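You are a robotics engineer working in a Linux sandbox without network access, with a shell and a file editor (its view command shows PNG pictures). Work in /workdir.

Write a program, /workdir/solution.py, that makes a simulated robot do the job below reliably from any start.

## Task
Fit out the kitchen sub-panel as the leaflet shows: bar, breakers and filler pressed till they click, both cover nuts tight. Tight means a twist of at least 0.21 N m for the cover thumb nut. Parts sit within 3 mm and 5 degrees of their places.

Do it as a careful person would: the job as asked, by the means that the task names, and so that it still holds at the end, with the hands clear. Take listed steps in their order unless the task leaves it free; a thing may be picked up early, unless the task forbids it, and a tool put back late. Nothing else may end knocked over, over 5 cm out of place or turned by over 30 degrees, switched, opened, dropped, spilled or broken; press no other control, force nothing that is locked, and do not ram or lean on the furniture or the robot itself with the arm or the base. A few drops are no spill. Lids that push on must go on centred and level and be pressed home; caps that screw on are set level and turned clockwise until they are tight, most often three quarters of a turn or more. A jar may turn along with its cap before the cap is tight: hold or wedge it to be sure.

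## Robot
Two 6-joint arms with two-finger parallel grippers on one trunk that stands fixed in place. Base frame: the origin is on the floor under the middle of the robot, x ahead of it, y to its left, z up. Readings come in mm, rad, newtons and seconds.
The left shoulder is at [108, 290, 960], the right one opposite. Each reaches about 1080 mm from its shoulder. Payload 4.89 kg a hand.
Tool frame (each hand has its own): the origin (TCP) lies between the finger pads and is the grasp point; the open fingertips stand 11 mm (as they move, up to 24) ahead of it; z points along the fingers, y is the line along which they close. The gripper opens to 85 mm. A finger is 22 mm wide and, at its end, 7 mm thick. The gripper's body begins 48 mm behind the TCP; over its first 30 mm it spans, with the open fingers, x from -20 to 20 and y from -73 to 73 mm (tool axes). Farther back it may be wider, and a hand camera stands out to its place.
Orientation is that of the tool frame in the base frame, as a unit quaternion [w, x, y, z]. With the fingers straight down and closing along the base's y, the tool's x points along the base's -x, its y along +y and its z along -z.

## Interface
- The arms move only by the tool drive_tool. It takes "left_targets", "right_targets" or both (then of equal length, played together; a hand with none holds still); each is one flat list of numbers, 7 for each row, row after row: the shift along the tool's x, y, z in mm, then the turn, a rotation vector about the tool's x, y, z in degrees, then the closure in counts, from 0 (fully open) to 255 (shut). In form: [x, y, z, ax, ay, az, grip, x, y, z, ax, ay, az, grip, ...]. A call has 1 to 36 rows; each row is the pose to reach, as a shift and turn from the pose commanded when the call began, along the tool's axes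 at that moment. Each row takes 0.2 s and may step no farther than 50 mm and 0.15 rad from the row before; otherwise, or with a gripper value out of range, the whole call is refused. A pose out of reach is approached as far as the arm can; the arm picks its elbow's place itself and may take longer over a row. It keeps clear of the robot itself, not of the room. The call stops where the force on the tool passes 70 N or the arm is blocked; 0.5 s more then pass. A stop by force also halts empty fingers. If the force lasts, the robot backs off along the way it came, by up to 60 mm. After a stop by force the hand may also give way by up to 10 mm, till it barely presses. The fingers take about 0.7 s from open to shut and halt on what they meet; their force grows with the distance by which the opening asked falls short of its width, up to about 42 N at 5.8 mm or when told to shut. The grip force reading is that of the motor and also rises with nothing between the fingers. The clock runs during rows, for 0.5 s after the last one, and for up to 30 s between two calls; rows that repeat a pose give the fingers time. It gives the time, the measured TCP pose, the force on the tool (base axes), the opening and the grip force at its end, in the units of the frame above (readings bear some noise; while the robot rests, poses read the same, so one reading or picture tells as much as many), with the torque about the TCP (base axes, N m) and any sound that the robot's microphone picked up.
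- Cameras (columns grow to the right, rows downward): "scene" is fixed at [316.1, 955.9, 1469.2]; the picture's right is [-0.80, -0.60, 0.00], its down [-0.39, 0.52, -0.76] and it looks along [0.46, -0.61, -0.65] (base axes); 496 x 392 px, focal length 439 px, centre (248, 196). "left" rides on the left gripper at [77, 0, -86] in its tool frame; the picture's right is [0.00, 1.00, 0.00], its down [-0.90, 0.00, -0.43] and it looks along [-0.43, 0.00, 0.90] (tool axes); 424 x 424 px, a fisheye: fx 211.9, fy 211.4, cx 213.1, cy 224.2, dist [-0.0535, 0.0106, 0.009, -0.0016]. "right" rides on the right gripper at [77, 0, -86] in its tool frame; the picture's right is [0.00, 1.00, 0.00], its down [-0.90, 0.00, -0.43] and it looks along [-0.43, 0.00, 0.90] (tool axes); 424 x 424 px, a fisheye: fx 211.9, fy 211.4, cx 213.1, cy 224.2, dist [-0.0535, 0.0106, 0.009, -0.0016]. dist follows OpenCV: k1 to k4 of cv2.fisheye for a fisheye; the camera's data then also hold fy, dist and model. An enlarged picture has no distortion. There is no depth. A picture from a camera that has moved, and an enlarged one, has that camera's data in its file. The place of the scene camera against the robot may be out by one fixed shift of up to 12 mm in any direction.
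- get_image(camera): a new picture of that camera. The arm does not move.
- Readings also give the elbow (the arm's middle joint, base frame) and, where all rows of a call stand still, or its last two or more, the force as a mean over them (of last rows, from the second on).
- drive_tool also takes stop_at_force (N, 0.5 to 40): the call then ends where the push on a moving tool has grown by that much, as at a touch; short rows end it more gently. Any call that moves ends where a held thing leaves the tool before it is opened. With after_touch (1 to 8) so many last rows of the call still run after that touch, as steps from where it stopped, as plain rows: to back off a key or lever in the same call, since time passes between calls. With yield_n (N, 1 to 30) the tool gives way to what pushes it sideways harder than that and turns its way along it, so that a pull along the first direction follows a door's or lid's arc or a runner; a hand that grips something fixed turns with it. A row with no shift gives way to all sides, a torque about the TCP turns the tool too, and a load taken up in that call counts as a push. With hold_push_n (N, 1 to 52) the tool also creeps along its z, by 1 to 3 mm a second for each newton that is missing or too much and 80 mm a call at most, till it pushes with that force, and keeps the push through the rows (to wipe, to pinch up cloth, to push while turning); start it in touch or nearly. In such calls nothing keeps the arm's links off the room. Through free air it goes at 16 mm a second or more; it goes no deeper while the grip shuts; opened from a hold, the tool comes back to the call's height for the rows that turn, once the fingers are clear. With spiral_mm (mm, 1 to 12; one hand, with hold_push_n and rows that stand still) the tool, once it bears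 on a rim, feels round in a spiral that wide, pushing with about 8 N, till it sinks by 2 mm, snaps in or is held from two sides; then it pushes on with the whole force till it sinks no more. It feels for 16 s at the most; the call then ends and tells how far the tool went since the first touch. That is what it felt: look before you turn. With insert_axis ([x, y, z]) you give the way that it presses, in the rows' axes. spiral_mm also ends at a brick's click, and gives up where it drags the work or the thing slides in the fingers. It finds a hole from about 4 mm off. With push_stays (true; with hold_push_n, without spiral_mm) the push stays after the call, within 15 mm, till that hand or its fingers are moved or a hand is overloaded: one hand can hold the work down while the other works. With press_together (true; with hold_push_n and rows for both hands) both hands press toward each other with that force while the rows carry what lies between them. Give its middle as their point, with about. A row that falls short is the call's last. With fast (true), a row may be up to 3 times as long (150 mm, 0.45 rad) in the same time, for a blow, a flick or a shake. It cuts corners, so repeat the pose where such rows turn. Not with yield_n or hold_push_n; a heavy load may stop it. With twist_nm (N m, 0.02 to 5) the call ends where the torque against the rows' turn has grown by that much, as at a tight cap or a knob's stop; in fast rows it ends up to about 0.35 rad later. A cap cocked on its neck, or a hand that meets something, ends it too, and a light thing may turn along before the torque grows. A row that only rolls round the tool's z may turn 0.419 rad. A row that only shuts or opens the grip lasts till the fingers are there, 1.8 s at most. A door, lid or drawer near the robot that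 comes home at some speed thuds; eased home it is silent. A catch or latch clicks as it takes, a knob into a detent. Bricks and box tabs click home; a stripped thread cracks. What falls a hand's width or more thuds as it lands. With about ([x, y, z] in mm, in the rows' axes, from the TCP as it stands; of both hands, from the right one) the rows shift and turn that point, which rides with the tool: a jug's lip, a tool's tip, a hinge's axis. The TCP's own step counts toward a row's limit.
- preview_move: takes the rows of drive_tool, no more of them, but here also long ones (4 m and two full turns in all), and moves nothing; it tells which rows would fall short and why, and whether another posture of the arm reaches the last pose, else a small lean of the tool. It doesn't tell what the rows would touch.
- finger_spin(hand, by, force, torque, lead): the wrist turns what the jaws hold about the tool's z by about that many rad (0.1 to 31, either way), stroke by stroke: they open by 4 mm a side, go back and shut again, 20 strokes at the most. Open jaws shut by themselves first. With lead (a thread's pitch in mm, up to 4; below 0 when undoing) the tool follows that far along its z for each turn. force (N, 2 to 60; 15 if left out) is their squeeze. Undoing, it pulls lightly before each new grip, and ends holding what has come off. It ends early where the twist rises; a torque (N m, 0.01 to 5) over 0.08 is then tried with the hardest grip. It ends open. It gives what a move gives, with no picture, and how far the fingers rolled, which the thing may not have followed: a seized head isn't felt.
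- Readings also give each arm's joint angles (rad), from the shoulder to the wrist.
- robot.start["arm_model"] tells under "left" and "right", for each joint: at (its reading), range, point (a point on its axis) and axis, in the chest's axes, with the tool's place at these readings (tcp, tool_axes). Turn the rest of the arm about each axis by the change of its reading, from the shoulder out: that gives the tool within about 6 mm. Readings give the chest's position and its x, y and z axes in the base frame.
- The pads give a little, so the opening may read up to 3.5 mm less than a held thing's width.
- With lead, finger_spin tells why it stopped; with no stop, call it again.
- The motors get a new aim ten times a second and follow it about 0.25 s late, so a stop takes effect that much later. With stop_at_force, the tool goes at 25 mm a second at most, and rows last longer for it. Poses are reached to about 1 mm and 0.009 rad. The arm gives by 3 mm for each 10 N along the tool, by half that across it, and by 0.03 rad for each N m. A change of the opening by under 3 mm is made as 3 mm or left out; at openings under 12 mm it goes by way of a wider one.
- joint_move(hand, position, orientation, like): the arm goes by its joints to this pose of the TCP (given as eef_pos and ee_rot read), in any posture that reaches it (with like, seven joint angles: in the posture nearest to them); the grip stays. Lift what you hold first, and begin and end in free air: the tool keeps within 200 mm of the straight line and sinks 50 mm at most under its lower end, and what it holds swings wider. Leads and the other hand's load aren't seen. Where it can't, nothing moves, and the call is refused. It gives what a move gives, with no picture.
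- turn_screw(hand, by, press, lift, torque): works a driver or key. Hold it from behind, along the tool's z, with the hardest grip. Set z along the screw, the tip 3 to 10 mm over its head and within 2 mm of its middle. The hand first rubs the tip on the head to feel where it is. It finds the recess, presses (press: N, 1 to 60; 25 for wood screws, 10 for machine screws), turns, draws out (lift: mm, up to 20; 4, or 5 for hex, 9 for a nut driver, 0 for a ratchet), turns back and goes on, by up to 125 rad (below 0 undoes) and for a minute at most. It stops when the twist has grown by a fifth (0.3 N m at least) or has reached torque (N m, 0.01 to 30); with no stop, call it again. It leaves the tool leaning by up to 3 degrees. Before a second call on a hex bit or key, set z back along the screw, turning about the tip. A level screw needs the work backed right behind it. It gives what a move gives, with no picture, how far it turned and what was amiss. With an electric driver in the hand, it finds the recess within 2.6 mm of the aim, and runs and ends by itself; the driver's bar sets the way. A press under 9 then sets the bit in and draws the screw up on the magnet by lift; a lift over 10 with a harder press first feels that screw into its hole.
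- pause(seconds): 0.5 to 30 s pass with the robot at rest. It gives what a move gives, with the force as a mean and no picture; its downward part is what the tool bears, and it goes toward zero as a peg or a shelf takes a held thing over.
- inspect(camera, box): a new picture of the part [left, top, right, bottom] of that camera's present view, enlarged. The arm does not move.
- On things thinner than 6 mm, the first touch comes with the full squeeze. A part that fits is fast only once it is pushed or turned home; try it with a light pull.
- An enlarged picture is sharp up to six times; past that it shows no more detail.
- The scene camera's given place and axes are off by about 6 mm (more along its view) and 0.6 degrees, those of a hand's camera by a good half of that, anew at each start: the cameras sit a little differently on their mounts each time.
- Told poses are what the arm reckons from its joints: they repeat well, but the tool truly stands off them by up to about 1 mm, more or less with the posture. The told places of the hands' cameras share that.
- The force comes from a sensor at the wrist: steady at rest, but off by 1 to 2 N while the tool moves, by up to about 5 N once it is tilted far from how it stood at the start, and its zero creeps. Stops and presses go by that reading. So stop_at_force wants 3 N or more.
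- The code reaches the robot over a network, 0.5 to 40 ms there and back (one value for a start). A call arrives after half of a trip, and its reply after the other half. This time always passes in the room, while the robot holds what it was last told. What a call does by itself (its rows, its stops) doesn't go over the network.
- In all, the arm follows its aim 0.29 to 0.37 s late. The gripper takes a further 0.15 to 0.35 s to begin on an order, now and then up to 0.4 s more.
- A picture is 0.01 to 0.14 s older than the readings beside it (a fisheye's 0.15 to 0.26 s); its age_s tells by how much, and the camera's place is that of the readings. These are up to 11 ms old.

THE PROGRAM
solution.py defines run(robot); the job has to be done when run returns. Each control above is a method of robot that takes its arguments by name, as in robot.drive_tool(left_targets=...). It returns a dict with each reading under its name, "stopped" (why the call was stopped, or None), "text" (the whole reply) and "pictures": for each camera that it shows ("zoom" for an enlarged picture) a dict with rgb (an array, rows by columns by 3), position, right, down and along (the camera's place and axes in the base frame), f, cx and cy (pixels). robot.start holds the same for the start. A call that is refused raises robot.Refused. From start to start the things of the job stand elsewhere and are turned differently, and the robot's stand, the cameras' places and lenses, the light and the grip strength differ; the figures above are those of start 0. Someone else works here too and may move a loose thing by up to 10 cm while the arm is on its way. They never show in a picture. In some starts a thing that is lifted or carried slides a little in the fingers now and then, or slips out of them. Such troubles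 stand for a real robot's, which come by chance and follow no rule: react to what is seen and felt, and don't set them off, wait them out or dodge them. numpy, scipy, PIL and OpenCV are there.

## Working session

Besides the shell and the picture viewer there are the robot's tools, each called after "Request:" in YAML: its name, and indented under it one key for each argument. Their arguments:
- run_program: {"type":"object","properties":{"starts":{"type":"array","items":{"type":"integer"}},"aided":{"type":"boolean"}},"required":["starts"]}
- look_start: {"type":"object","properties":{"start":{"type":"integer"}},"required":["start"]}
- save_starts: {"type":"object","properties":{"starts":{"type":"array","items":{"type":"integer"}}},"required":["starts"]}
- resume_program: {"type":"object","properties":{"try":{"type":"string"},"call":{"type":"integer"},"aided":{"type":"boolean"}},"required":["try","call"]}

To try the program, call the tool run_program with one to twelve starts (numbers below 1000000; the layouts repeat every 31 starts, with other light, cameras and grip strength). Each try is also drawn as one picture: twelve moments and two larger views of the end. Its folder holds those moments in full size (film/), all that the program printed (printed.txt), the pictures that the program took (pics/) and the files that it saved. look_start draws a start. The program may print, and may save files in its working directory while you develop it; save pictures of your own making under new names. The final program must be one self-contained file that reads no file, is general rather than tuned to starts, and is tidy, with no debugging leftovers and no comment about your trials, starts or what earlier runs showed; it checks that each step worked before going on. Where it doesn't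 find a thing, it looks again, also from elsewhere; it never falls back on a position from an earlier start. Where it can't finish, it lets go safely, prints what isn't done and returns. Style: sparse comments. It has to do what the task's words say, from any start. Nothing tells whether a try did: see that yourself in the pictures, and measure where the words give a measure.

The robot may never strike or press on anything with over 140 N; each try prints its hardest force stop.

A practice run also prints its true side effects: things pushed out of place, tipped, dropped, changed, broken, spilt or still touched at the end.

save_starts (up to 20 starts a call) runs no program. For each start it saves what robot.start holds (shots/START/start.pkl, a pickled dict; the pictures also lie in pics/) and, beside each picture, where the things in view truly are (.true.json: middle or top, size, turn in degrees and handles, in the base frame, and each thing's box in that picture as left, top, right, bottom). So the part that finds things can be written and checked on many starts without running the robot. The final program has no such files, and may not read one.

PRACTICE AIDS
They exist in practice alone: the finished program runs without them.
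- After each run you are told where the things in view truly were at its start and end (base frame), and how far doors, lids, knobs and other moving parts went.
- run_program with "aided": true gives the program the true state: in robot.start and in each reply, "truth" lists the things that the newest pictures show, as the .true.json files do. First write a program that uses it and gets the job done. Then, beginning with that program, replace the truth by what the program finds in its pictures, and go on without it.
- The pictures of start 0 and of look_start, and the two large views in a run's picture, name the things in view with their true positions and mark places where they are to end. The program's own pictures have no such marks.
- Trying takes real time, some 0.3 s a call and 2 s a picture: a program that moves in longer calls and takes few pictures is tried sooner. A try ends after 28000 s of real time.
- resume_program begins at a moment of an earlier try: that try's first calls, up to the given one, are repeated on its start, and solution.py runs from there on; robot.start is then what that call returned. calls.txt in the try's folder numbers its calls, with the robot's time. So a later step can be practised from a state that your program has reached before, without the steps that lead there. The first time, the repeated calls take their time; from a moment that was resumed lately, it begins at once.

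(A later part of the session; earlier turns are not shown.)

```bash
cd /workdir && cat src/h_find.py src/f_hand.py
```

```text
from g_fit import *  #DEV
# ---------------------------------------------------------------- finding loose parts

GOOD, SURE = 0.64, 0.82


class Thing:
    def __init__(self, kind, T):
        self.kind, self.T, self.misses = kind, T, 0

    @property
    def solid(self):
        return self.kind.solid.at(self.T)

    @property
    def middle(self):
        return apply(self.T, self.kind.middle)

    @property
    def tilt(self):
        return angle_between(self.T[:3, 2], EZ)


def novelty(view, known):
    """For each pixel, how far it is to what is known, and how much it stands out from that. known begins with the fixtures."""
    grid = np.stack(np.meshgrid(*(np.arange(2, n + 2, 4) for n in view.size)), -1)
    far, what = (cv2.resize(a.reshape(grid.shape[:2]).astype(np.float32), tuple(view.size), interpolation=cv2.INTER_NEAREST)
                 for a in (known + view.screen).grown(1.5).cast(view.T[:3, 3], view.rays(grid.reshape(-1, 2))))
    cues, new = view.cues(), np.where(what == 0, 1, 0.25).astype(np.float32)
    for n in set(np.unique(what)) - {0, 2}:
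        there = what == n
        new[there] += 0.75 * ramp(norm(cues[there] - np.median(cues[there], 0), axis=1), 0.1, 0.5)
    return far, new


def hints(colour, views, points, known):
    """For each point, how much the views agree that something new of a tone is there."""
    total, count = np.zeros((2, len(points)))
    for view in views:
        uv, depth = view.project(points)
        i = np.nonzero(view.inside(uv))[0]
        if not len(i):
            continue
        at, (far, new) = view.pixels(uv[i]), novelty(view, known)
        size = int(7 * view.f / np.median(depth[i])) | 1
        free = norm(points[i] - view.T[:3, 3], axis=1) < far[at] + 1
        total[i] += free * np.log(0.1 + cv2.blur(view.tones[colour] * new, (size, size))[at] / 255)
        count[i] += free
    return np.where(count >= 2, np.exp((total - 0.7) / (count + 0.7)), 0)


def judge(kind, R, p, views, blur):
    """Rates many poses at once, by edges within about blur and by tones."""
    edges, i = kind.edges, np.arange(len(kind.edges.p))[::1 + len(kind.edges.p) // 100]
    points = np.vstack([edges.p[i], kind.spots]).astype(np.float32)
    sums = np.zeros((4, len(p)))
    for view in views:
        C = inv(view.T)
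        turned, placed = (C[:3, :3] @ R).astype(np.float32), apply(C, p).astype(np.float32)
        eye = -(placed[:, None] @ turned)[:, 0]
        X, t = points @ turned.transpose(0, 2, 1) + placed[:, None], edges.t[i].astype(np.float32) @ turned.transpose(0, 2, 1)
        flat = X[..., :2] / X[..., 2:]
        uv = flat * view.f + view.centre.astype(np.float32)
        inside, (rows, columns), n = view.inside(uv), view.pixels(uv), len(i)
        a, b, c = ((eye @ normal.T - (at * normal).sum(1)) / placed[:, 2:] for at, normal in
                   ((edges.p[i], edges.n[i]), (edges.p[i], edges.m[i]), (kind.spots, kind.normals)))
        seen = inside[:, :n] & np.where(edges.rim[i], a * b < 0, np.maximum(a, b) > 0.12)
        along = t[..., :2] - flat[:, :n] * t[..., 2:]
        way = np.rint(np.arctan2(along[..., 1], along[..., 0]) * (8 / np.pi)).astype(np.intp) % 8
        off = view.contours[way, rows[:, :n], columns[:, :n]] * placed[:, 2:] / (4 * view.f * blur)
        weight = inside[:, n:] * np.maximum(c, 0) * np.where(kind.tones == kind.colour, 2, 1)
        sums += ((seen / (1 + off * off)).sum(1), seen.sum(1),
                 (weight * view.tones[kind.tones, rows[:, n:], columns[:, n:]]).sum(1) / 255, weight.sum(1))
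    return sums[0] / (sums[1] + 5) + 0.7 * sums[2] / (sums[3] + 3)


def grade_of(fit):
    return fit[1]


def rate(kind, T, views, screen, reaches=(3, 2, 1.4, 1), **limits):
    """The fitted pose and a grade from 0 to 1, by its edges and its tones."""
    T, share = refine(kind, T, views, screen, reaches, **limits)
    spots, agree = apply(T, kind.spots), np.zeros((3, 2))
    for view in views:
        eye, uv = view.T[:3, 3], view.project(spots)[0]
        seen = view.inside(uv) & ((unit(eye - spots) * (kind.normals @ T[:3, :3].T)).sum(1) > 0.25)
        seen &= ~(kind.solid.at(T).grown(-0.5) + screen + view.screen).hide(eye, spots)
        tone = view.tones[(kind.tones, *view.pixels(uv))] / 255
        agree += [(tone[m].sum(), m.sum()) for m in (seen, seen & (kind.tones == kind.colour), seen & kind.telling)]
    tones, tell = (agree[:2, 0] / (agree[:2, 1] + 1)).min(), (agree[2, 0] + 1) / (agree[2, 1] + 1)
    return T, share * min(1, tones / 0.7) * (0.8 + 0.2 * min(1, tell / 0.8))


def best_twin(kind, T, views, screen, reach=60):
    """The best fit among a pose and those within reach of it that look much like it."""
    best = rate(kind, T, views, screen)
    for _ in range(3):
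        twins = [P for P in (best[0] @ twin for twin in kind.twins) if norm(apply(P, kind.middle) - apply(T, kind.middle)) < reach]
        other = max((rate(kind, P, views, screen) for P in twins), key=grade_of, default=best)
        if other[1] <= best[1] + 0.002:
            break
        best = other
    return best


def guesses(kind, part, near, known, tumble, count=1800):
    """Orientations of a kind, and places near a point for a part of it. tumble is their spread (rad) round its rests."""
    rng = np.random.default_rng(1)
    rests = np.array([kind.resting(rest) for rest in kind.rests])[rng.integers(len(kind.rests), size=count)]
    R = (Rotation.from_rotvec(np.outer(rng.uniform(0, 2 * np.pi, count), EZ))
         * Rotation.from_rotvec(rng.normal(size=(count, 3)) * tumble)).as_matrix() @ rests[:, :3, :3]
    mark = near + (R @ (rng.uniform(-0.6, 0.6, (count, 3, 1)) * part.h.T))[..., 0] + rng.normal(size=(count, 3)) * (2 + 3 * tumble)
    if not tumble:
        floor = near[2] - min(known.cast(near, -EZ[None])[0][0], 70)
        mark[:, 2] = floor + rests[:, 2, :3] @ part.c[0] + rests[:, 2, 3] + rng.uniform(-4, 8, count).clip(0)
    return R, mark


def evolve(kind, part, R, mark, views):
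    """The few best poses that come of varying the guesses and picking among them, over and over."""
    rng, scale = np.random.default_rng(2), max(1, kind.radius / 80)
    lever = 23 * scale ** 2 if kind.radius > 35 else kind.radius / 1.5
    for keep, blur, spread in ((60, 5, 3.5), (40, 4, 2.5), (24, 3, 1.6), (12, 2, 1), (3, 1.5, 0)):
        order = np.argsort(-judge(kind, R, mark - R @ part.c[0], views, blur * scale))[:600]
        R, mark = R[order], mark[order]
        chosen = []
        for n in range(len(R)):
            if len(chosen) < keep and all(norm(mark[n] - mark[m]) + 25 * norm(R[n] - R[m]) > 8 for m in chosen):
                chosen.append(n)
        R, mark = R[chosen], mark[chosen]
        if spread:
            parent, varied = np.arange(900) % len(R), (np.arange(900) >= len(R))[:, None]
            noise = rng.normal(size=(900, 6)) * spread * scale * varied * rng.uniform(0.3, 1.2, (900, 1))
            R, mark = Rotation.from_rotvec(noise[:, :3] / lever).as_matrix() @ R[parent], mark[parent] + noise[:, 3:]
    return [pose(m - r @ part.c[0], r) for r, m in zip(R, mark)]


def hunt(kind, part, near, views, known, tumbled=False):
    """The pose that fits best with a part (a box) of the kind near a point, and its grade."""
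    views = [v for v in views if v.inside(v.project(near)[0], 10)]
    clear = [v for v in views if v.shows(near[None], known)]
    clear = sorted(clear, key=lambda v: norm(v.T[:3, 3] - near) / v.f * (1 + norm(v.project(near)[0] - v.centre) / 300))[:4]
    screen, best = known.grown(-1), (None, 0.0)
    for tumble in (0, 0.3, 1.5) if tumbled else (0,):
        if len(clear) > 1 and best[1] < SURE:
            poses = evolve(kind, part, *guesses(kind, part, near, known, tumble), clear)
            fit = max((rate(kind, T, views, screen) for T in poses), key=grade_of)
            best = max(best, best_twin(kind, fit[0], views, screen) if fit[1] > 0.25 else fit, key=grade_of)
    return best


def hunt_near(kind, rough, views, screen, shifts, turns, reaches=(3, 2, 1.4, 1)):
    """The best fit round a rough pose, which is off by about so many mm along, and rad about, the axes."""
    rng, part = np.random.default_rng(1), kind.solid[0]
    marks = apply(rough, part.c[0]) + rng.normal(size=(3000, 3)) * shifts
    R = Rotation.from_rotvec(rng.normal(size=(3000, 3)) * turns).as_matrix() @ rough[:3, :3]
    return max((rate(kind, T, views, screen, reaches) for T in [rough, *evolve(kind, part, R, marks, views)]), key=grade_of)


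def hunt_cover(views, roughs, screen):
    """The cover's pose and its grade. It may lie higher, lower or more aslant than the rough poses have it."""
    best = (None, 0.0)
    for rough in roughs:
        if best[1] < SURE:
            fit = hunt_near(KINDS["cover"], rough, views, screen, (15, 15, 22), (0.22, 0.22, 0.1), (6, 5, 4, 3, 2, 1.5, 1, 1))
            best = max(best, fit, key=grade_of)
    return best


def plausible(thing, known):
    """Whether a thing rests on something other than the leaflet, without being inside anything bulky."""
    supports = known[:2] + known[3:]
    return thing.solid.clearance(supports) < 3.5 and thing.solid.clearance(supports[supports.h.prod(1) > 200]) > -7


def recognise(wanted, views, points, known, tumbled=False):
    """Things of the wanted names that lie among the points. Of tumbled ones, doubtful fits wait for better ones."""
    wanted, found, doubtful = list(wanted), [], []

    def accept(thing):
        nonlocal known
        wanted.remove(thing.kind.name)
        found.append(thing)
        known += thing.solid

    for colour in (GREEN, RED, BLUE, GREY):
        strength, untried, misses = None, np.ones(len(points)), 0
        while misses < 8 + 4 * tumbled:
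            rivals = [(KINDS[name], part) for name in sorted(set(wanted)) for part, tone in KINDS[name].marks
                      if tone == colour or max(tone, colour) < RED]
            if rivals and strength is None:
                strength = hints(colour, views, points, known)
            if not rivals or (strength * untried).max() < 0.3:
                break
            k = (strength * untried).argmax()
            seed = points[k]
            for _ in range(3):
                near = norm((points - seed) * (1, 1, 0.4), axis=1) < 22
                seed = np.average(points[near], 0, strength[near] ** 4 + 1e-9)
            untried[near] = untried[k] = 0
            fits = [(Thing(kind, T), grade) for kind, part in rivals
                    for T, grade in [hunt(kind, part, seed, views, known, tumbled)] if grade > GOOD]
            note('  hunt', seed.round(), *(x for t, g in fits for x in (t.kind.name, float(g), t.solid.clearance(known))))  #DEV
            thing, grade = max((fit for fit in fits if plausible(fit[0], known)), key=grade_of, default=(None, 0))
            if grade > (SURE if tumbled else GOOD):
                accept(thing)
                strength = None
            else:
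                misses += 1
                doubtful += [(thing, grade)] if thing else []
    for thing, _ in sorted(doubtful, key=grade_of, reverse=True):
        if thing.kind.name in wanted and plausible(thing, known):
            accept(thing)
    return found


from e_view import *  #DEV
# ---------------------------------------------------------------- the hands

class Link:
    """The robot, its newest readings and the number of clicks heard so far."""

    def __init__(self, robot):
        self.robot, self.reply, self.clicks = robot, robot.start, 0

    def call(self, control, **arguments):
        try:
            self.reply = getattr(self.robot, control)(**arguments)
        except self.robot.Refused as refusal:
            raise Trouble(f"{control} was refused: {refusal}") from None
        trace(control, arguments, self.reply)  #DEV
        heard = " ".join(line for line in self.reply["text"].splitlines() if line.startswith("heard"))
        self.clicks += "snap" in heard or "click" in heard
        return self.reply


@functools.lru_cache(maxsize=None)
def jaws(width):
    """The two fingers in the tool frame, their ends first."""
    tip, y = fingertip(width), width / 2
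    side = [(-11, 11, y, y + 7.5, tip - 6, tip), (-11, 11, y, y + 14, tip - 36, tip - 6),
            (-8, 8, y + 14, y + 21, tip - 38, tip - 22), (-19.5, 19.5, max(y - 3, 0), y + 16, tip - 60, tip - 38),
            (-13, 13, y + 16, y + 31, tip - 56, tip - 40), (-20, 20, 0, y * 0.7 + 44, tip - 74, tip - 56),
            (-20, 20, 0, max(y + 31, 68), -112, tip - 74)]
    return Boxes.spans([(x0, x1, s * y0, s * y1, z0, z1) for x0, x1, y0, y1, z0, z1 in side for s in (-1, 1)])


class Hand:
    """An arm with its gripper and camera.

    bias takes its pose readings to where its camera places things; aim is the pose last commanded, as it would read.
    """

    def __init__(self, link, name):
        self.link, self.name = link, name
        start = link.robot.start
        self.arm = Kinematics(start["arm_model"][name], np.array(start["chest position"]))
        self.lens = start["pictures"][name]
        self.aim, self.bias, self.pairs = self.told, np.eye(4), []
        self.camera = inv(self.told) @ camera_pose(self.lens)
        self.mount, self.grey = np.eye(4), np.full(3, 45.0)
        self.palm = (Boxes.spans([(-40, 40, -40, 40, -160, -72), (0, 75, -20, 20, -135, -105)])
                     + Boxes.spans([(-20, 20, -20, 20, -30, 3)]).at(self.camera))
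        self.closure = 0
        self.load, self.tried = Boxes(), []

    def reading(self, what):
        return self.link.reply[f"{self.name}_{what}"]

    @property
    def told(self):
        return pose(self.reading("eef_pos"), Rotation.from_quat(np.roll(self.reading("ee_rot"), -1)).as_matrix())

    @property
    def T(self):
        return self.bias @ self.told

    @property
    def aimed(self):
        return self.bias @ self.aim

    @property
    def width(self):
        return self.reading("grip_width")

    def tries(self, T):
        """How often it has lately tried in vain to grip something at about this pose."""
        return sum(within(T, other, 7, 9) for other in self.tried)

    def outfit(self, width=None):
        """Gripper, camera and load in the tool frame."""
        return jaws(int(np.clip(self.width if width is None else width, 0, 85))) + self.palm + self.load

    def figure(self, q, outfit):
        return outfit.at(self.arm.chain(q)[0]) + self.arm.links(q)

    def body(self, T=None, outfit=None, spare=-20):
        """Hand and arm at a pose, as they stand if none is given. None if it is out of reach."""
        T = self.T if T is None else T
        q = self.arm.solve(T, spare)
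        return None if q is None else (self.outfit() if outfit is None else outfit).at(T) + self.arm.links(q)

    def room(self, T, obstacles, outfit=None, spare=6.0):
        body = self.body(T, outfit, spare)
        return -np.inf if body is None else body.clearance(obstacles)

    # -- moving

    def play(self, poses, **options):
        """Runs rows through the poses. Returns why the call was stopped, if it was."""
        for first in range(0, len(poses), 36):
            here, before = inv(self.aimed), self.told
            steps = [here @ T for T in poses[first:first + 36]]
            rows = [(*D[:3, 3], *np.degrees(rotvec(D)), self.closure) for D in steps]
            rows = meddle(self, rows, options)  #DEV
            stopped = self.link.call("drive_tool", **{self.name + "_targets": np.ravel(rows).tolist()}, **options)["stopped"]
            aim, told = self.aim @ steps[-1], self.told
            if stopped:
                way = unit((aim - self.aim)[:3, 3])
                aim[:3, 3] += way * (way @ (told - aim)[:3, 3])
            lost = not within(aim, told, 2.5, 1.5)
            self.aim = blend(aim, told, 1 if lost else 0.2 * (not stopped and gap(before, told)[0] > 1))
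            if stopped and "left the tool" in stopped:
                raise Trouble(f"a part slipped out of the {self.name} hand")
            if stopped:
                return stopped
        return None

    def glide(self, T, step=30.0):
        distance, angle = gap(self.aimed, T)
        count = int(max(distance, 5 * angle) / step) + 1
        self.follow([blend(self.aimed, T, (i + 1) / count) for i in range(count)])

    def follow(self, poses):
        stopped = self.play(poses + poses[-1:] * 3)
        if not stopped and gap(self.T, poses[-1])[0] > 2:
            stopped = gap(self.T, poses[-1])[0] < 40 and self.play(poses[-1:] * 3)
        if stopped or not within(self.T, poses[-1], 12, 5):
            raise Trouble(f"the {self.name} hand did not arrive: {stopped or 'out of reach'}")

    def feel(self, T, force, slowly=6.0, step=1.0):
        """Goes straight to a pose, the last of the way slowly. True if it stops at a touch."""
        A = self.aimed
        length = max(*gap(A, T), 0.5)
        marks = np.r_[np.arange(5, length - slowly, 5.0), np.arange(length, max(length - slowly, 0), -step)[::-1]]
        return bool(self.play([blend(A, T, mark / length) for mark in marks] + [T, T], stop_at_force=force))

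    def inward(self, T):
        return unit((self.arm.base - T[:3, 3]) * (1, 1, 0))

    def raised(self, T, height):
        """The pose lifted to a height, shifted toward or from the shoulder as far as need be."""
        options = [pose(self.inward(T) * pull + EZ * (height - T[2, 3])) @ T for pull in sorted(range(-120, 200, 15), key=abs)]
        return next((P for P in options if self.arm.solve(P, 3) is not None), options[0])

    def sweep(self, qa, qb):
        A, B = self.arm.chain(qa)[0], self.arm.chain(qb)[0]
        count = int(max(gap(A, B)[0] / 42, gap(A, B)[1] / 7.2, abs(qb[5] - qa[5]) / 0.2)) + 1
        while True:
            qs = [qa + (qb - qa) * (i + 1) / count for i in range(count)]
            poses = [self.arm.chain(q)[0] for q in qs]
            if all(within(a, b, 44, 7.6) for a, b in zip([A] + poses, poses)):
                return list(zip(poses, qs))
            count += 1 + count // 8

    def travel(self, goal, *obstacles):
        """Goes to a pose through free air, over the obstacles if need be."""
        here, outfit = self.aimed, self.outfit()
        ends = [self.arm.solve(here, -20), self.arm.solve(goal, 0)]
        if any(q is None for q in ends):
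            raise Trouble("a pose is out of reach")
        margins = [min(14, *(self.figure(q, outfit).clearance(boxes) for q in ends)) - 2 for boxes in obstacles]
        top = max(here[2, 3], goal[2, 3])
        for lift in (None, 0, 40, 90, 150, 230):
            via = [] if lift is None else [self.arm.solve(self.raised(T, top + lift), 0) for T in (here, goal)]
            if any(q is None for q in via):
                continue
            stops, rows = [ends[0], *via, ends[1]], []
            for qa, qb in zip(stops, stops[1:]):
                leg = self.sweep(qa, qb)
                rows += leg + leg[-1:]
            if all(self.figure(q, outfit).clearance(boxes) >= margin
                   for _, q in rows for boxes, margin in zip(obstacles, margins)):
                return self.follow([T for T, _ in rows[:-2]] + [goal])
        raise Trouble(f"no free way for the {self.name} hand")

    def grip(self, width):
        self.closure = int(np.clip((85.2 - width) * 3, 0, 255))
        self.play([self.aimed])

    def spin(self, **options):
        reply = self.link.call("finger_spin", hand=self.name, **options)
        self.aim, self.closure = self.told, int((85.2 - self.width) * 3)
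        return reply["text"]

    # -- looking

    def snap(self, point, span):
        """An enlarged picture of what lies within span around a point."""
        lens, d = self.lens, apply(inv(self.T @ self.camera @ self.mount), point)
        off = np.arctan2(norm(d[:2]), d[2])
        radius = off * np.polyval([*lens["dist"][::-1], 1], off ** 2)
        size = np.array(lens["rgb"].shape[1::-1]) - 1
        half = np.clip(lens["f"] * np.arctan(span / 2 / norm(d)), size[0] / 12, size[0] / 2.3)
        middle = np.clip((lens["cx"], lens["cy"]) + lens["f"] * radius * unit(d[:2]), half, size - half)
        reply = self.link.robot.inspect(camera=self.name, box=[*(middle - half).tolist(), *(middle + half).tolist()])
        keep(reply, self)  #DEV
        picture = reply["pictures"]["zoom"]
        self.reconcile(camera_pose(picture))
        tool = camera_pose(picture) @ inv(self.camera)
        return View(picture, tool, self.mount, self.grey, jaws(round(min(self.width, 85))).at(tool).grown(1.5))

    def reconcile(self, camera):
        """Works out the bias, and the camera's place on the hand, from all the pairs of readings so far."""
        self.pairs.append((self.told, camera))
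        A = np.vstack([np.hstack([T[:3, :3], np.eye(3)]) for T, _ in self.pairs] + [0.2 * np.eye(6)[3:]])
        x = np.linalg.lstsq(A, np.concatenate([(C - T)[:3, 3] for T, C in self.pairs] + [np.zeros(3)]), rcond=None)[0]
        R = Rotation.from_matrix([T[:3, :3].T @ C[:3, :3] for T, C in self.pairs]).mean().as_matrix()
        self.camera, self.bias = pose(x[:3], R), pose(x[3:])

    def viewpoint(self, point, back, distance, obstacles, yaw=None):
        """A tool pose that puts the camera at a distance from a point, in the direction back. None if there is none."""
        wish = heading(self.T @ DOWN) if yaw is None else yaw
        for extra in (0, 30, -30, 60, -60, 90, -90, 130, -130, 180):
            T = frame((0, 0, 0), -back, -turn(EZ, wish + extra)[:3, 0]) @ turn(EY, 10)
            T[:3, 3] = point + distance * back - T[:3, :3] @ self.camera[:3, 3]
            if self.room(T, obstacles) > 14:
                return T
        return None


def direction(azimuth, slope):
    return (turn(EZ, azimuth) @ turn(EY, slope))[:3, 2]
```

```bash
cd /workdir && cat tmp/hooks.py tmp/build.py tmp/ed.py tmp/tr.sh; cat tmp/meddle.json
```

```text
import numpy as np, pickle, cv2, os
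LOG=[]; VIEWS=[]; STATE={'tag':'', 'file':None,'echo':False}
def note(*a):
    s=' '.join(np.array2string(x,precision=2,suppress_small=True) if isinstance(x,np.ndarray) else ('%.2f'%x if isinstance(x,float) else str(x)) for x in a)
    if STATE['echo']: print(s)
    else:
        with open('trace.txt','a') as f: f.write(s+'\n')
N=[0]
def trace(control,args,r):
    N[0]+=1
    if STATE.pop('dropped',0): r['stopped']='sim: the held thing left the tool'
    h='right' if 'right_targets' in args or args.get('hand')=='right' else 'left'
    rows=len(args.get(h+'_targets',[]))//7
    opts={k:v for k,v in args.items() if not k.endswith('targets')}
    extra=[l for l in r['text'].split('\n') if not l.startswith(('left_','right_','chest','time','left joints','right joints','stops so far','hardest'))]
    note('   #%d %s %s%d t%.0f'%(N[0],control[:5],h[0],rows,r['time']),opts or '',r[h+'_eef_pos'],'F',r[h+'_force'],*(['T',r[h+'_ft_torque'],r[h+'_joint angles'][6]] if 'twist_nm' in args or control[0]=='f' else []),'w',r[h+'_grip_width'],r[h+'_gripper_force'],'STOP '+str(r['stopped']).replace('the force on the tool changed by as much as was asked; the commanded pose now lies on the row\'s line, as far along as the tool','force') if r['stopped'] else '',[e for e in extra if not e.startswith('stopped in row')] or '')
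def keep(reply,hand):
    N[0]+=1
    z=dict(reply['pictures']['zoom']); z['png']=cv2.imencode('.png',np.asarray(z.pop('rgb'),np.uint8))[1]
    z.update(T=hand.T,camera=hand.camera,w=hand.width,truth=reply.get('truth'),tag=STATE['tag'],n=N[0],mount=hand.mount.copy(),grey=hand.grey.copy())
    with open('views.pkl','ab') as f: pickle.dump(z,f)
def load(path):
    out=[]
    with open(path,'rb') as f:
        while True:
            try: z=pickle.load(f)
            except EOFError: return out
            z['rgb']=cv2.imdecode(z.pop('png'),1); out.append(z)
import json,zlib
ALL=json.load(open('/workdir/tmp/meddle.json')); CFG=ALL.get(os.getcwd().split('start')[-1],ALL.get('all',{}))
STATE.update(CFG.get('state',{}))
RNG=np.random.default_rng(zlib.crc32(os.getcwd().encode()))
DROPS={}
def meddle(hand,rows,options):
    """simulated slip: opens the fingers part way through a carry"""
    if not CFG.get('p') or not len(hand.load) or len(rows)<10 or hand.closure<255: return rows
    step=STATE.get('step','')
    if DROPS.get(step,0)>=CFG.get('n',1) or not any(k in step for k in CFG['steps']): return rows
    if STATE.get('bringing') is not None and not options:
        B=np.linalg.inv(STATE['bringing'])@hand.aimed
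        ks=[i for i,r in enumerate(rows[:-3]) if np.all(np.abs((B[:3,:3]@r[:3]+B[:3,3])[:2])<CFG.get('over',(115,175)))]
        p=CFG['p']
    elif options.get('stop_at_force')==5:
        ks=list(range(1,int(len(rows)*.6))); p=CFG.get('land',0); options.clear() if False else 0
    elif not options: ks=list(range(2,len(rows)-3)); p=CFG.get('else',0)
    else: return rows
    if not ks or RNG.random()>p: return rows
    DROPS[step]=DROPS.get(step,0)+1
    k=min(int(RNG.choice(ks)),26)
    c=max(0,int((85.2-hand.width-12)*3))
    note('DROP',step,k,len(rows),options)
    STATE['dropped']=1
    return list(rows[:k+1])+[tuple(rows[k][:6])+(c,)]*5+[rows[k]]*4
def snapshot(bench,tag):
    with open('states.pkl','ab') as f:
        pickle.dump(dict(n=N[0],tag=tag,box=bench.box.T,loose=[(t.kind.name,t.T) for t in bench.loose],fitted=[(t.kind.name,t.T) for t in bench.fitted]),f)
"""build.py [dev]: concatenates src into solution.py"""
import sys,glob,re
dev='dev' in sys.argv
out=[]
for f in sorted(glob.glob('/workdir/src/*.py')):
    for l in open(f):
        if '#DEV' in l and (not dev or re.match(r'from [a-z]_\w+ import \*',l)): continue
        out.append(l)
open('/workdir/solution.py','w').write(''.join(out).rstrip()+'\n')
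print(len(out),'lines')
def sub(f,a,b,n=1):
    f='/workdir/src/'+f; s=open(f).read(); assert s.count(a)>=1,(f,a); open(f,'w').write(s.replace(a,b) if n==0 else s.replace(a,b,n))
def between(f,a,b,new):
    f='/workdir/src/'+f; s=open(f).read(); i=s.index(a); j=s.index(b,i); open(f,'w').write(s[:i]+new+s[j:])
#!/bin/bash
# tr.sh dir [from-pattern] : events only
f=/workdir/runs/$1/trace.txt
sed -n "/${2:-^STEP}/,\$p" $f | grep -v "^   #\|  recheck [^*]*$\|  hunt\|^shut" | cut -c1-150
{"98": {"state": {"offset": [[0, 0], [1.5, 0], [-1.5, 0], [2.2, 0], [-2.2, 0], [0, 1.2], [0, -1.2], [1.2, 1], [-1.2, -1], [0, 0], [1.5, 0], [0, 0], [0, 0]]}}, "99": {"state": {"offset": [[1, 0], [-1.2, 0], [1.2, 0], [-1.8, 0.5], [1.8, -0.5], [0, 2], [0, -2], [3, 0], [-3, 0], [0, 0], [-1.5, 0], [0, 0], [0, 0]]}}, "100": {"p": 0.8, "n": 2, "land": 0.5, "steps": ["nut"], "state": {"only": ["cover", "nut"]}}, "101": {"p": 0.8, "n": 2, "land": 0.5, "steps": ["nut"], "state": {"only": ["cover", "nut"]}}, "102": {"p": 0.6, "land": 0.25, "steps": ["breaker"]}, "103": {"p": 0.6, "land": 0.25, "steps": ["breaker"]}, "104": {"p": 0.6, "land": 0.25, "steps": ["breaker"]}, "105": {"p": 0.8, "n": 2, "land": 0.3, "steps": ["cover", "filler", "nut"]}, "106": {"p": 0.5, "n": 2, "else": 0.2, "land": 0.2, "steps": ["bar", "cover", "filler"]}, "107": {"p": 0.4, "else": 0.15, "land": 0.1, "steps": [""]}}
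```

```bash
cd /workdir && cat src/d_parts.py; cat tmp/off.py; sed -n 1,99p src/g_fit.py
```

```text
from c_shape import *  #DEV
# ---------------------------------------------------------------- the parts
# A part's frame is the one it has when fitted: x to the back of the box, y to the left, z up from its foot.

PITCH = 25.4
LEAFLET = (("40", 0.5), ("GF", 2), ("20", 3), ("15", 4), ("GF", 5), ("20", 7), ("20", 8), ("15", 9))
FILLER_SLOT = 6
STUDS = ((45, 132), (45, -132))


def slot_y(slot):
    return (4.5 - slot) * PITCH


class Grasp:
    """G is the tool's pose in the part's frame. A rough grasp does not lie flat on the part's faces."""

    def __init__(self, G, width, merit=0.0, rough=False):
        self.G, self.width, self.merit, self.rough = G, width, merit, rough


def from_above(width, tip, x=0.0, ys=(0,), yaws=(90, -90)):
    return [Grasp(shift(x, y, tip + fingertip(width)) @ turn(EZ, yaw) @ DOWN, width) for y in ys for yaw in yaws]


class Kind:
    """A sort of thing.

    paints are (box, tone), the most telling first; pinches are (closing axis, box to pinch);
    rests are the directions that can point up; twins are turns after which it looks much the same;
    holds are the grasps that it is fitted with; tell is a dark box that shows which way round it is.
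    """

    def __init__(self, name, spans, edges, paints=(), pinches=(), rests=(), twins=(), holds=(), tell=None):
        self.name, self.pinches, self.twins, self.holds = name, pinches, twins, holds
        self.solid, self.edges = Boxes.spans(spans), edges.done()
        corners = self.solid.corners()
        self.middle, self.radius = (corners.max(0) + corners.min(0)) / 2, norm(np.ptp(corners, axis=0)) / 2
        self.rests = [frame((0, 0, 0), up, EX if abs(up[0]) < 0.5 else EY).T for up in rests]
        spots = [(p, n, tone) for span, tone in paints for p, n in face_spots(span)
                 if not (np.abs(p + n - self.solid.c) < self.solid.h + 0.5).all(1).any()]
        if spots:
            self.spots, self.normals, self.tones = (np.array(column) for column in zip(*spots))
            self.colour = paints[0][1]
            self.telling = np.array([tell is not None and np.all(np.abs(p - tell.c) < tell.h + 0.1) for p in self.spots])
            self.marks = [(Boxes.spans([span]), tone) for span, tone in paints[:1 if self.colour == GREY else 2]]

    def resting(self, rest, yaw=0.0):
        """Its pose on the plane z = 0, with its middle over the origin."""
        T = turn(EZ, yaw) @ rest
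        middle = apply(T, self.middle)
        return shift(-middle[0], -middle[1], -self.solid.at(T).corners()[:, 2].min()) @ T


def face_spots(span):
    s = np.reshape(span, (3, 2))
    grid = [lo + (hi - lo) * (np.arange(n) + 0.5) / n for lo, hi in s for n in [int(np.sqrt((hi - lo) / 2.8) + 0.1)]]
    for k, i in itertools.product(range(3), range(2)):
        for p in itertools.product(*(grid[j] if j != k else [s[k, i]] for j in range(3))):
            yield np.array(p), np.eye(3)[k] * (2 * i - 1)


GREY, WHITE, DARK, RED, GREEN, BLUE = range(6)


def make_breaker(name, colour, half):
    body, cap = (-37, 37, -half, half, 0, 44), (-22, 22, -half, half, 44, 60)
    toggle = (4, 12, 6 - half, half - 6, 60, 69)
    edges = Edges(9).block(*body).block(*cap, bevel=1.5).block(*toggle, bevel=1.2)
    pinches = [(0, cap), (0, body), (1, (-30, 30, -half, half, 6, 44)), (1, cap), (2, (-22, 2, -half, half, 0, 60))]
    return Kind(name, [body, cap, toggle], edges, [(cap, colour), (body, DARK), (toggle, DARK)], pinches,
                [EZ, EY, -EY, EX, -EX], [turn(EZ, 180)], from_above(44, 46, ys=(0, -4)),
                Boxes.spans([(4, 12, 6 - half, half - 6, 61, 69)]))


def make_bar():
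    body = (-6, 6, -65, 65, 0, 20)
    edges = Edges(12).block(*body)
    for side, k in itertools.product((-1, 1), range(10)):
        edges.ring(np.array([6 * side, (k - 4.5) * 12, 11.2]), side * EX, 2.86, 4, -1)
    for k in range(10):
        edges.ring(np.array([0, (k - 4.5) * 12, 20.3]), EZ, 3.8, 4)
    middle = (-6, 6, -50, 50, 0, 20)
    return Kind("bar", [body], edges, [(body, GREY)], [(0, middle), (2, middle)], [EZ, EX, -EX, -EZ],
                [shift(z=10) @ turn(EY, a) @ shift(z=-10) for a in (-10, 10, *range(20, 360, 20))]
                + [shift(y=y) for y in (-24, -12, 12, 24)], from_above(12, 11, ys=(0, -10, 10, -20, 20)))


def make_filler():
    plug, flange = (-22.4, 22.4, -12.1, 12.1, 0, 9), (-27.2, 27.2, -12.1, 12.1, 9, 12)
    knob, stem = (-8, 8, -12, 12, 12, 30), (-8, 8, -12, 12, 0, 30)
    right = [(8, 12), (27.2, 12), (27.2, 9), (22.4, 9), (22.4, 0)]
    edges = Edges(8).prism(right + [(-x, z) for x, z in right[::-1]], 12.1).block(*knob, foot=False, bevel=1.5)
    return Kind("filler", [plug, flange, knob], edges, [(flange, GREY), (plug, GREY), (knob, GREY)],
                [(0, knob), (1, stem), (2, stem)], [EZ, EY, -EY, -EZ], holds=from_above(16, 14))


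def make_nut():
    edges = Edges().wall(0, 0, 5, 16, 13.5).wall(0, 0, 0, 5, 8)
    edges.ring(16 * EZ, EZ, 13.4, 14, wall=True).ring(5 * EZ, -EZ, 13.4, 14, wall=True).ring(0 * EZ, -EZ, 8, 10, wall=True)
    edges.ring(16 * EZ, EZ, 3.2, 6, -1).ring(0 * EZ, -EZ, 3.2, 6, -1)
    spans = [(-13, 13, -4, 4, 5, 16), (-4, 4, -13, 13, 5, 16), (-9.6, 9.6, -9.6, 9.6, 5, 16), (-6, 6, -6, 6, 0, 5)]
    return Kind("nut", spans, edges, [(spans[2], DARK)], [(0, (-13.4, 13.4, -4, 4, 4, 16))], [EZ, EY, -EY, -EZ],
                [shift(z=21) @ turn(EX, 180)], from_above(26.8, 5, yaws=range(0, 360, 30)))


def make_cover():
    handle = (12.3, 26.3, -30, 30, 3, 28)
    edges = Edges(14).patch(-95, 95, -155, 155, 3).patch(-55.7, -9.8, -128, 128, 3)
    edges.patch(49, 75, -75, 75, 3, 1).block(*handle, bevel=1.5)
    for x, y in STUDS:
        edges.ring(np.array([x, y, 3]), EZ, 3.75, 8)
    spans = [handle, (-95, -55.7, -155, 155, 0, 3), (-9.8, 95, -155, 155, 0, 3),
             (-56, -9, 128, 155, 0, 3), (-56, -9, -155, -128, 0, 3), (49, 75, -75, 75, 0, 3.1)]
    return Kind("cover", spans, edges, [(span, GREY) for span in spans[:3]], rests=[EZ], holds=from_above(14, 5, 19.3))


def make_box():
    edges = Edges(8)
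    for name, slot in LEAFLET:
        half = (PITCH if name == "40" else PITCH / 2) - 0.9
        edges.patch(14, 31, slot_y(slot) - half, slot_y(slot) + half, 22.7, 1)
    for x, y in STUDS:
        edges.wall(x, y, 62, 73, 3).ring(np.array([x, y, 74]), EZ, 3, 8, wall=True)
        edges.polygon([(x + 8.1 * np.cos(a), y + 8.1 * np.sin(a), 58) for a in np.arange(6) * np.pi / 3], 1)
    edges.piece = 12
    holder = (46, 70, -72, 72, 3, 27)
    edges.block(*holder, foot=False).patch(51.4, 64.6, -65.5, 65.5, 27)
    spans = [(-95, -92, -155, 155, 0, 58), (92, 95, -155, 155, 0, 58), (-95, 95, 152, 155, 0, 58),
             (-95, 95, -155, -152, 0, 58), (-95, 95, -155, 155, 0, 3), (-78, 32, -132, 132, 0, 12), holder,
             (-77, -70, -131, 131, 0, 21), (5, 14, -131, 131, 0, 21)]
    spans += [span for y in slot_y(np.arange(10))
              for span in ((14, 32, y - PITCH / 2, y + PITCH / 2, 0, 22), (-25, -7, y - 1, y + 1, 0, 23))]
    spans += [(x - r, x + r, y - r, y + r, 0, top) for x, y in STUDS for r, top in ((6, 57), (2, 74))]
    return Kind("box", spans, edges)


KINDS = {k.name: k for k in (make_breaker("40", GREEN, 24.9), make_breaker("GF", WHITE, 12.2),
                             make_breaker("20", RED, 12.2), make_breaker("15", BLUE, 12.2),
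                             make_bar(), make_filler(), make_nut(), make_cover(), make_box())}

# What is fixed round the box, in its frame: board, table, leaflet, wooden stops, whatever lies beside the board.
BOARD = (-225.5, 309.5, -410, 410, -9, 0)
FIXTURES = (Boxes.spans([BOARD, (-290, 420, -900, 700, -700, -9)])
            + Boxes.rod(np.array([112, 0, 0]), np.array([305, 0, 265]), EY, (212, 4))
            + Boxes.spans([(-175, -165, -50, -10, 0, 8), (-178, -162, 19, 31, 0, 8), (-178, -162, -91, -79, 0, 8),
                           (-60, 60, 156, 170, 0, 14), (-60, 60, -170, -156, 0, 14), (81, 95, 216, 370, 0, 12),
                           (-189, -174, 216, 370, 0, 12), (-280, 160, -800, -428, -9, 32)]))
CLUTTER = Boxes.spans([(-270, 200, -430, 430, 0, 72)])


import sys,re,pickle,numpy as np,cv2
sys.path[:0]=['/workdir/src','/workdir/tmp']
import hooks; hooks.STATE['echo']=True
from l_job import *
from mont import mont
class Run:
    def __init__(s,name):
        s.dir='/workdir/runs/'+name; s.raw={v['n']:v for v in hooks.load(s.dir+'/views.pkl')}
        s.lines=open(s.dir+'/trace.txt').read().split('\n')
        m=[l for l in s.lines if l.startswith('box [')][0]; f=[float(x) for x in re.findall(r'-?\d+\.?\d*',m)]
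        s.box=pose(f[:3])@turn(EZ,f[3]); last=s.raw[max(s.raw)]; s.mount=last['mount']; s.grey=last.get('grey')
        if s.grey is None:
            s.grey=np.full(3,45.); s.grey=measure_grey(s.view(min(s.raw)),s.box)
        s.start=int(name.split('start')[1])
    def view(s,n):
        z=s.raw[n]; tool=camera_pose(z)@inv(z['camera'])
        return View(z,tool,s.mount,s.grey,jaws(round(min(z['w'],85))).at(tool).grown(1.5))
    def before(s,pattern,count=1,k=0):
        last=0; hits=[]
        for l in s.lines:
            m=re.match(r'   #(\d+)',l)
            if m: last=int(m[1])
            elif re.search(pattern,l): hits.append(last)
        ns=[n for n in sorted(s.raw) if n<=hits[k]+1]
        return ns[-count:]
    def hand(s,name='left'):
        class R: start=pickle.load(open(f'/workdir/shots/{s.start%31}/start.pkl','rb'))
        return Hand(Link(R),name)
def draw(view,things,screen=Boxes()):
    im=(255*(np.clip(view.image,0,255)/255.)**.75).astype(np.uint8)[:,:,::-1].copy()
    for (kind,T),c in zip(things,[(0,255,0),(0,0,255),(255,255,0),(255,0,255)]*9):
        i=view.visible(kind.edges,kind.solid,T,screen); e=kind.edges
        for a,b in zip(view.project(apply(T,e.p[i]-e.t[i]*.6))[0],view.project(apply(T,e.p[i]+e.t[i]*.6))[0]):
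            cv2.line(im,tuple((a*16).astype(int)),tuple((b*16).astype(int)),c,1,cv2.LINE_AA,4)
    return im
def plan(view,B,z,x0,x1,y0,y1,s=2):
    y,x=np.meshgrid(np.arange(y1,y0,-1/s),np.arange(x1,x0,-1/s))
    uv=view.project(apply(B,np.stack([x,y,0*x+z],-1).reshape(-1,3)))[0].reshape(x.shape+(2,)).astype(np.float32)
    im=(255*(cv2.remap(view.image,uv,None,cv2.INTER_LINEAR)/255)**.75).astype(np.uint8)[:,:,::-1].copy()
    for v in range(int(np.ceil(x0/50)*50),x1,50): cv2.line(im,(0,int((x1-v)*s)),(12,int((x1-v)*s)),(0,255,0)); cv2.putText(im,str(v),(14,int((x1-v)*s)+4),0,.4,(0,255,0))
    for v in range(int(np.ceil(y0/50)*50),y1,50): cv2.line(im,(int((y1-v)*s),0),(int((y1-v)*s),12),(0,255,0)); cv2.putText(im,str(v),(int((y1-v)*s)-12,24),0,.4,(0,255,0))
    return im
def states(r):
    S=[]
    with open(r.dir+'/states.pkl','rb') as f:
        while True:
            try: S.append(pickle.load(f))
            except EOFError: return S
def known_of(r,s,without=None):
    return FIXTURES.at(r.box)+KINDS['box'].solid.at(s['box'])+Boxes.join(KINDS[a].solid.at(T) for k,(a,T) in enumerate(s['loose']+s['fitted']) if k!=without)
from f_hand import *  #DEV
# ---------------------------------------------------------------- fitting shapes to pictures

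FREE, LEVEL = (20, 20, 20, 15, 15, 15), (20, 20, 20, 0.02, 0.02, 10)


def refine(kind, T, views, screen=Boxes(), reaches=(3, 2, 1.4, 1), slack=FREE, axes=np.eye(3), apparent=None):
    """Draws a pose onto the edges in the views. Returns it, and the share of its edges that were found.

    slack tells how far the pose may shift along and turn about the axes.
    Given the pose as it is apparent in each view alone, the camera's mount is corrected as well.
    """
    give = np.kron(np.eye(4), axes) * np.r_[slack[:3], np.radians(slack[3:]), np.repeat((4, 0.01), 3)]
    size = 12 if apparent else 6
    prior, moved = np.linalg.inv(give @ give.T)[:size, :size], np.zeros(size)
    seen, hits = [], [np.zeros(0)]
    for n, reach in enumerate((*reaches, None)):
        if n % 3 == 0:
            seen = [(v, i) for v in views for i in [v.visible(kind.edges, kind.solid, T, screen)] if len(i) > 3]
        centre, H, g = apply(T, kind.middle), prior.copy(), prior @ moved
        for view, i in seen:
            first = apparent and n == 0
            plane, w = view.match(kind.edges, i, apparent[view] if first else T, reach or 1)
            X = apply(T, kind.edges.p[i])
            r = ((X - view.T[:3, 3]) * plane).sum(1)
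            pixel = norm(centre - view.T[:3, 3]) / view.f
            if reach is None:
                hits.append((w > 0) * np.exp(-0.5 * (r / (0.3 + 0.5 * pixel)) ** 2))
                continue
            C = view.T
            J = np.hstack([plane, np.cross(X - centre, plane), -plane @ C[:3, :3],
                           -np.cross(X - C[:3, 3], plane) @ C[:3, :3]])[:, :size]
            w = w / (1 if first else 1 + (r / (0.5 * reach)) ** 2) ** 2 / (0.3 + pixel) ** 2
            H += J.T @ (J * w[:, None])
            g += J.T @ (w * r)
        if reach is not None:
            step = -np.linalg.solve(H, g)
            moved += step
            T = nudge(T, step[:6], centre)
            if apparent:
                views[0].mount[:] = views[0].mount @ pose(step[6:9], rotation(step[9:]))
    hits = np.concatenate(hits)
    return T, hits.sum() / max(len(hits), 20)


def spot_pattern(view, image, patches, heights, yaws, step=2.5, half=150):
    """Where a flat pattern of patches (x0, x1, y0, y1, value) fits an image of the view best, and how well."""
    x0, x1, y0, y1, _ = patches[0]
    x, y = np.meshgrid(np.arange(x0, x1, step), np.arange(y0, y1, step))
    pattern = np.zeros(x.shape + image.shape[2:], np.float32)
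    for a, b, c, d, value in patches:
        pattern[(x >= a) & (x <= b) & (y >= c) & (y <= d)] = value
    lens = np.array([[view.f, 0, view.centre[0]], [0, view.f, view.centre[1]], [0, 0, 1]])
    eye, along = view.T[:3, 3], view.T[:3, 2]
    best = (None, -1.0)
    for z, yaw in itertools.product(heights, yaws):
        plane = pose(eye + along * (z - eye[2]) / along[2]) @ turn(EZ, yaw) @ shift(-half * step, -half * step)
        warp = lens @ (inv(view.T) @ plane)[:3, [0, 1, 3]] * (step, step, 1)
        plan = cv2.warpPerspective(image, warp, (2 * half, 2 * half), flags=cv2.INTER_LINEAR | cv2.WARP_INVERSE_MAP)
        plan += np.random.default_rng(0).normal(0, 0.01, plan.shape).astype(np.float32)
        _, score, _, (i, j) = cv2.minMaxLoc(cv2.matchTemplate(plan, pattern, cv2.TM_CCOEFF_NORMED))
        if score > best[1]:
            best = plane @ shift(i * step - x0, j * step - y0), score
    return best


def spot_box(view, near=None):
    """The box's pose in one view, from its row of coloured slot labels, or None."""
    hues = {RED: (0.2, -0.14), GREEN: (-0.07, 0.22), BLUE: (-0.18, -0.02), WHITE: (0, 0)}
    patches = [(2, 43, -138, 138, 0)]
    for name, slot in LEAFLET:
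        half = PITCH if name == "40" else PITCH / 2
        patches.append((14, 31, slot_y(slot) - half, slot_y(slot) + half, hues[KINDS[name].colour]))
    image = chroma(view.image)
    T = spot_pattern(view, image, patches, range(715, 850, 30), range(-32, 33, 4))[0] if near is None else near @ shift(z=22.7)
    T, score = spot_pattern(view, image, patches, T[2, 3] + np.arange(-18, 19, 4.5), heading(T) + np.arange(-2, 3), 2.0, 170)
    note('box score', score)  #DEV
    return refine(KINDS["box"], T @ shift(z=-22.7), [view], slack=LEVEL)[0] if score > 0.5 else None


def spot_cover(view, level):
    """The cover's rough pose from its bright plate and dark window."""
    image = np.sqrt(view.image.min(2) / 255)
    patches = [(-107, 107, -167, 167, 0), (-95, 95, -155, 155, 1), (-55.7, -9.8, -128, 128, 0), (12, 26, -30, 30, 0)]
    T, _ = spot_pattern(view, image, patches, [level], range(0, 360, 6), 5.0, 80)
    return spot_pattern(view, image, patches, [level], heading(T) + np.arange(-4, 5))[0] @ shift(z=-3)


def measure_grey(view, box):
    """The colour of the box's grey floor at the brightness of the board."""
    def colours(xs):
        uv = view.project(apply(box, [(x, y, 0) for x in xs for y in range(-120, 121, 8)]))[0]
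        return view.sample(view.image, uv[None])[0][view.inside(uv)]

    grey, board = np.median(colours(range(-55, -30, 5)), 0), colours(range(-220, -110, 8))
    brown = chroma(board * 40 / grey)[:, 0] > 0.1
    return grey * (np.median(board[brown].mean(1)) / grey.mean() if brown.sum() > 30 else 1)
```

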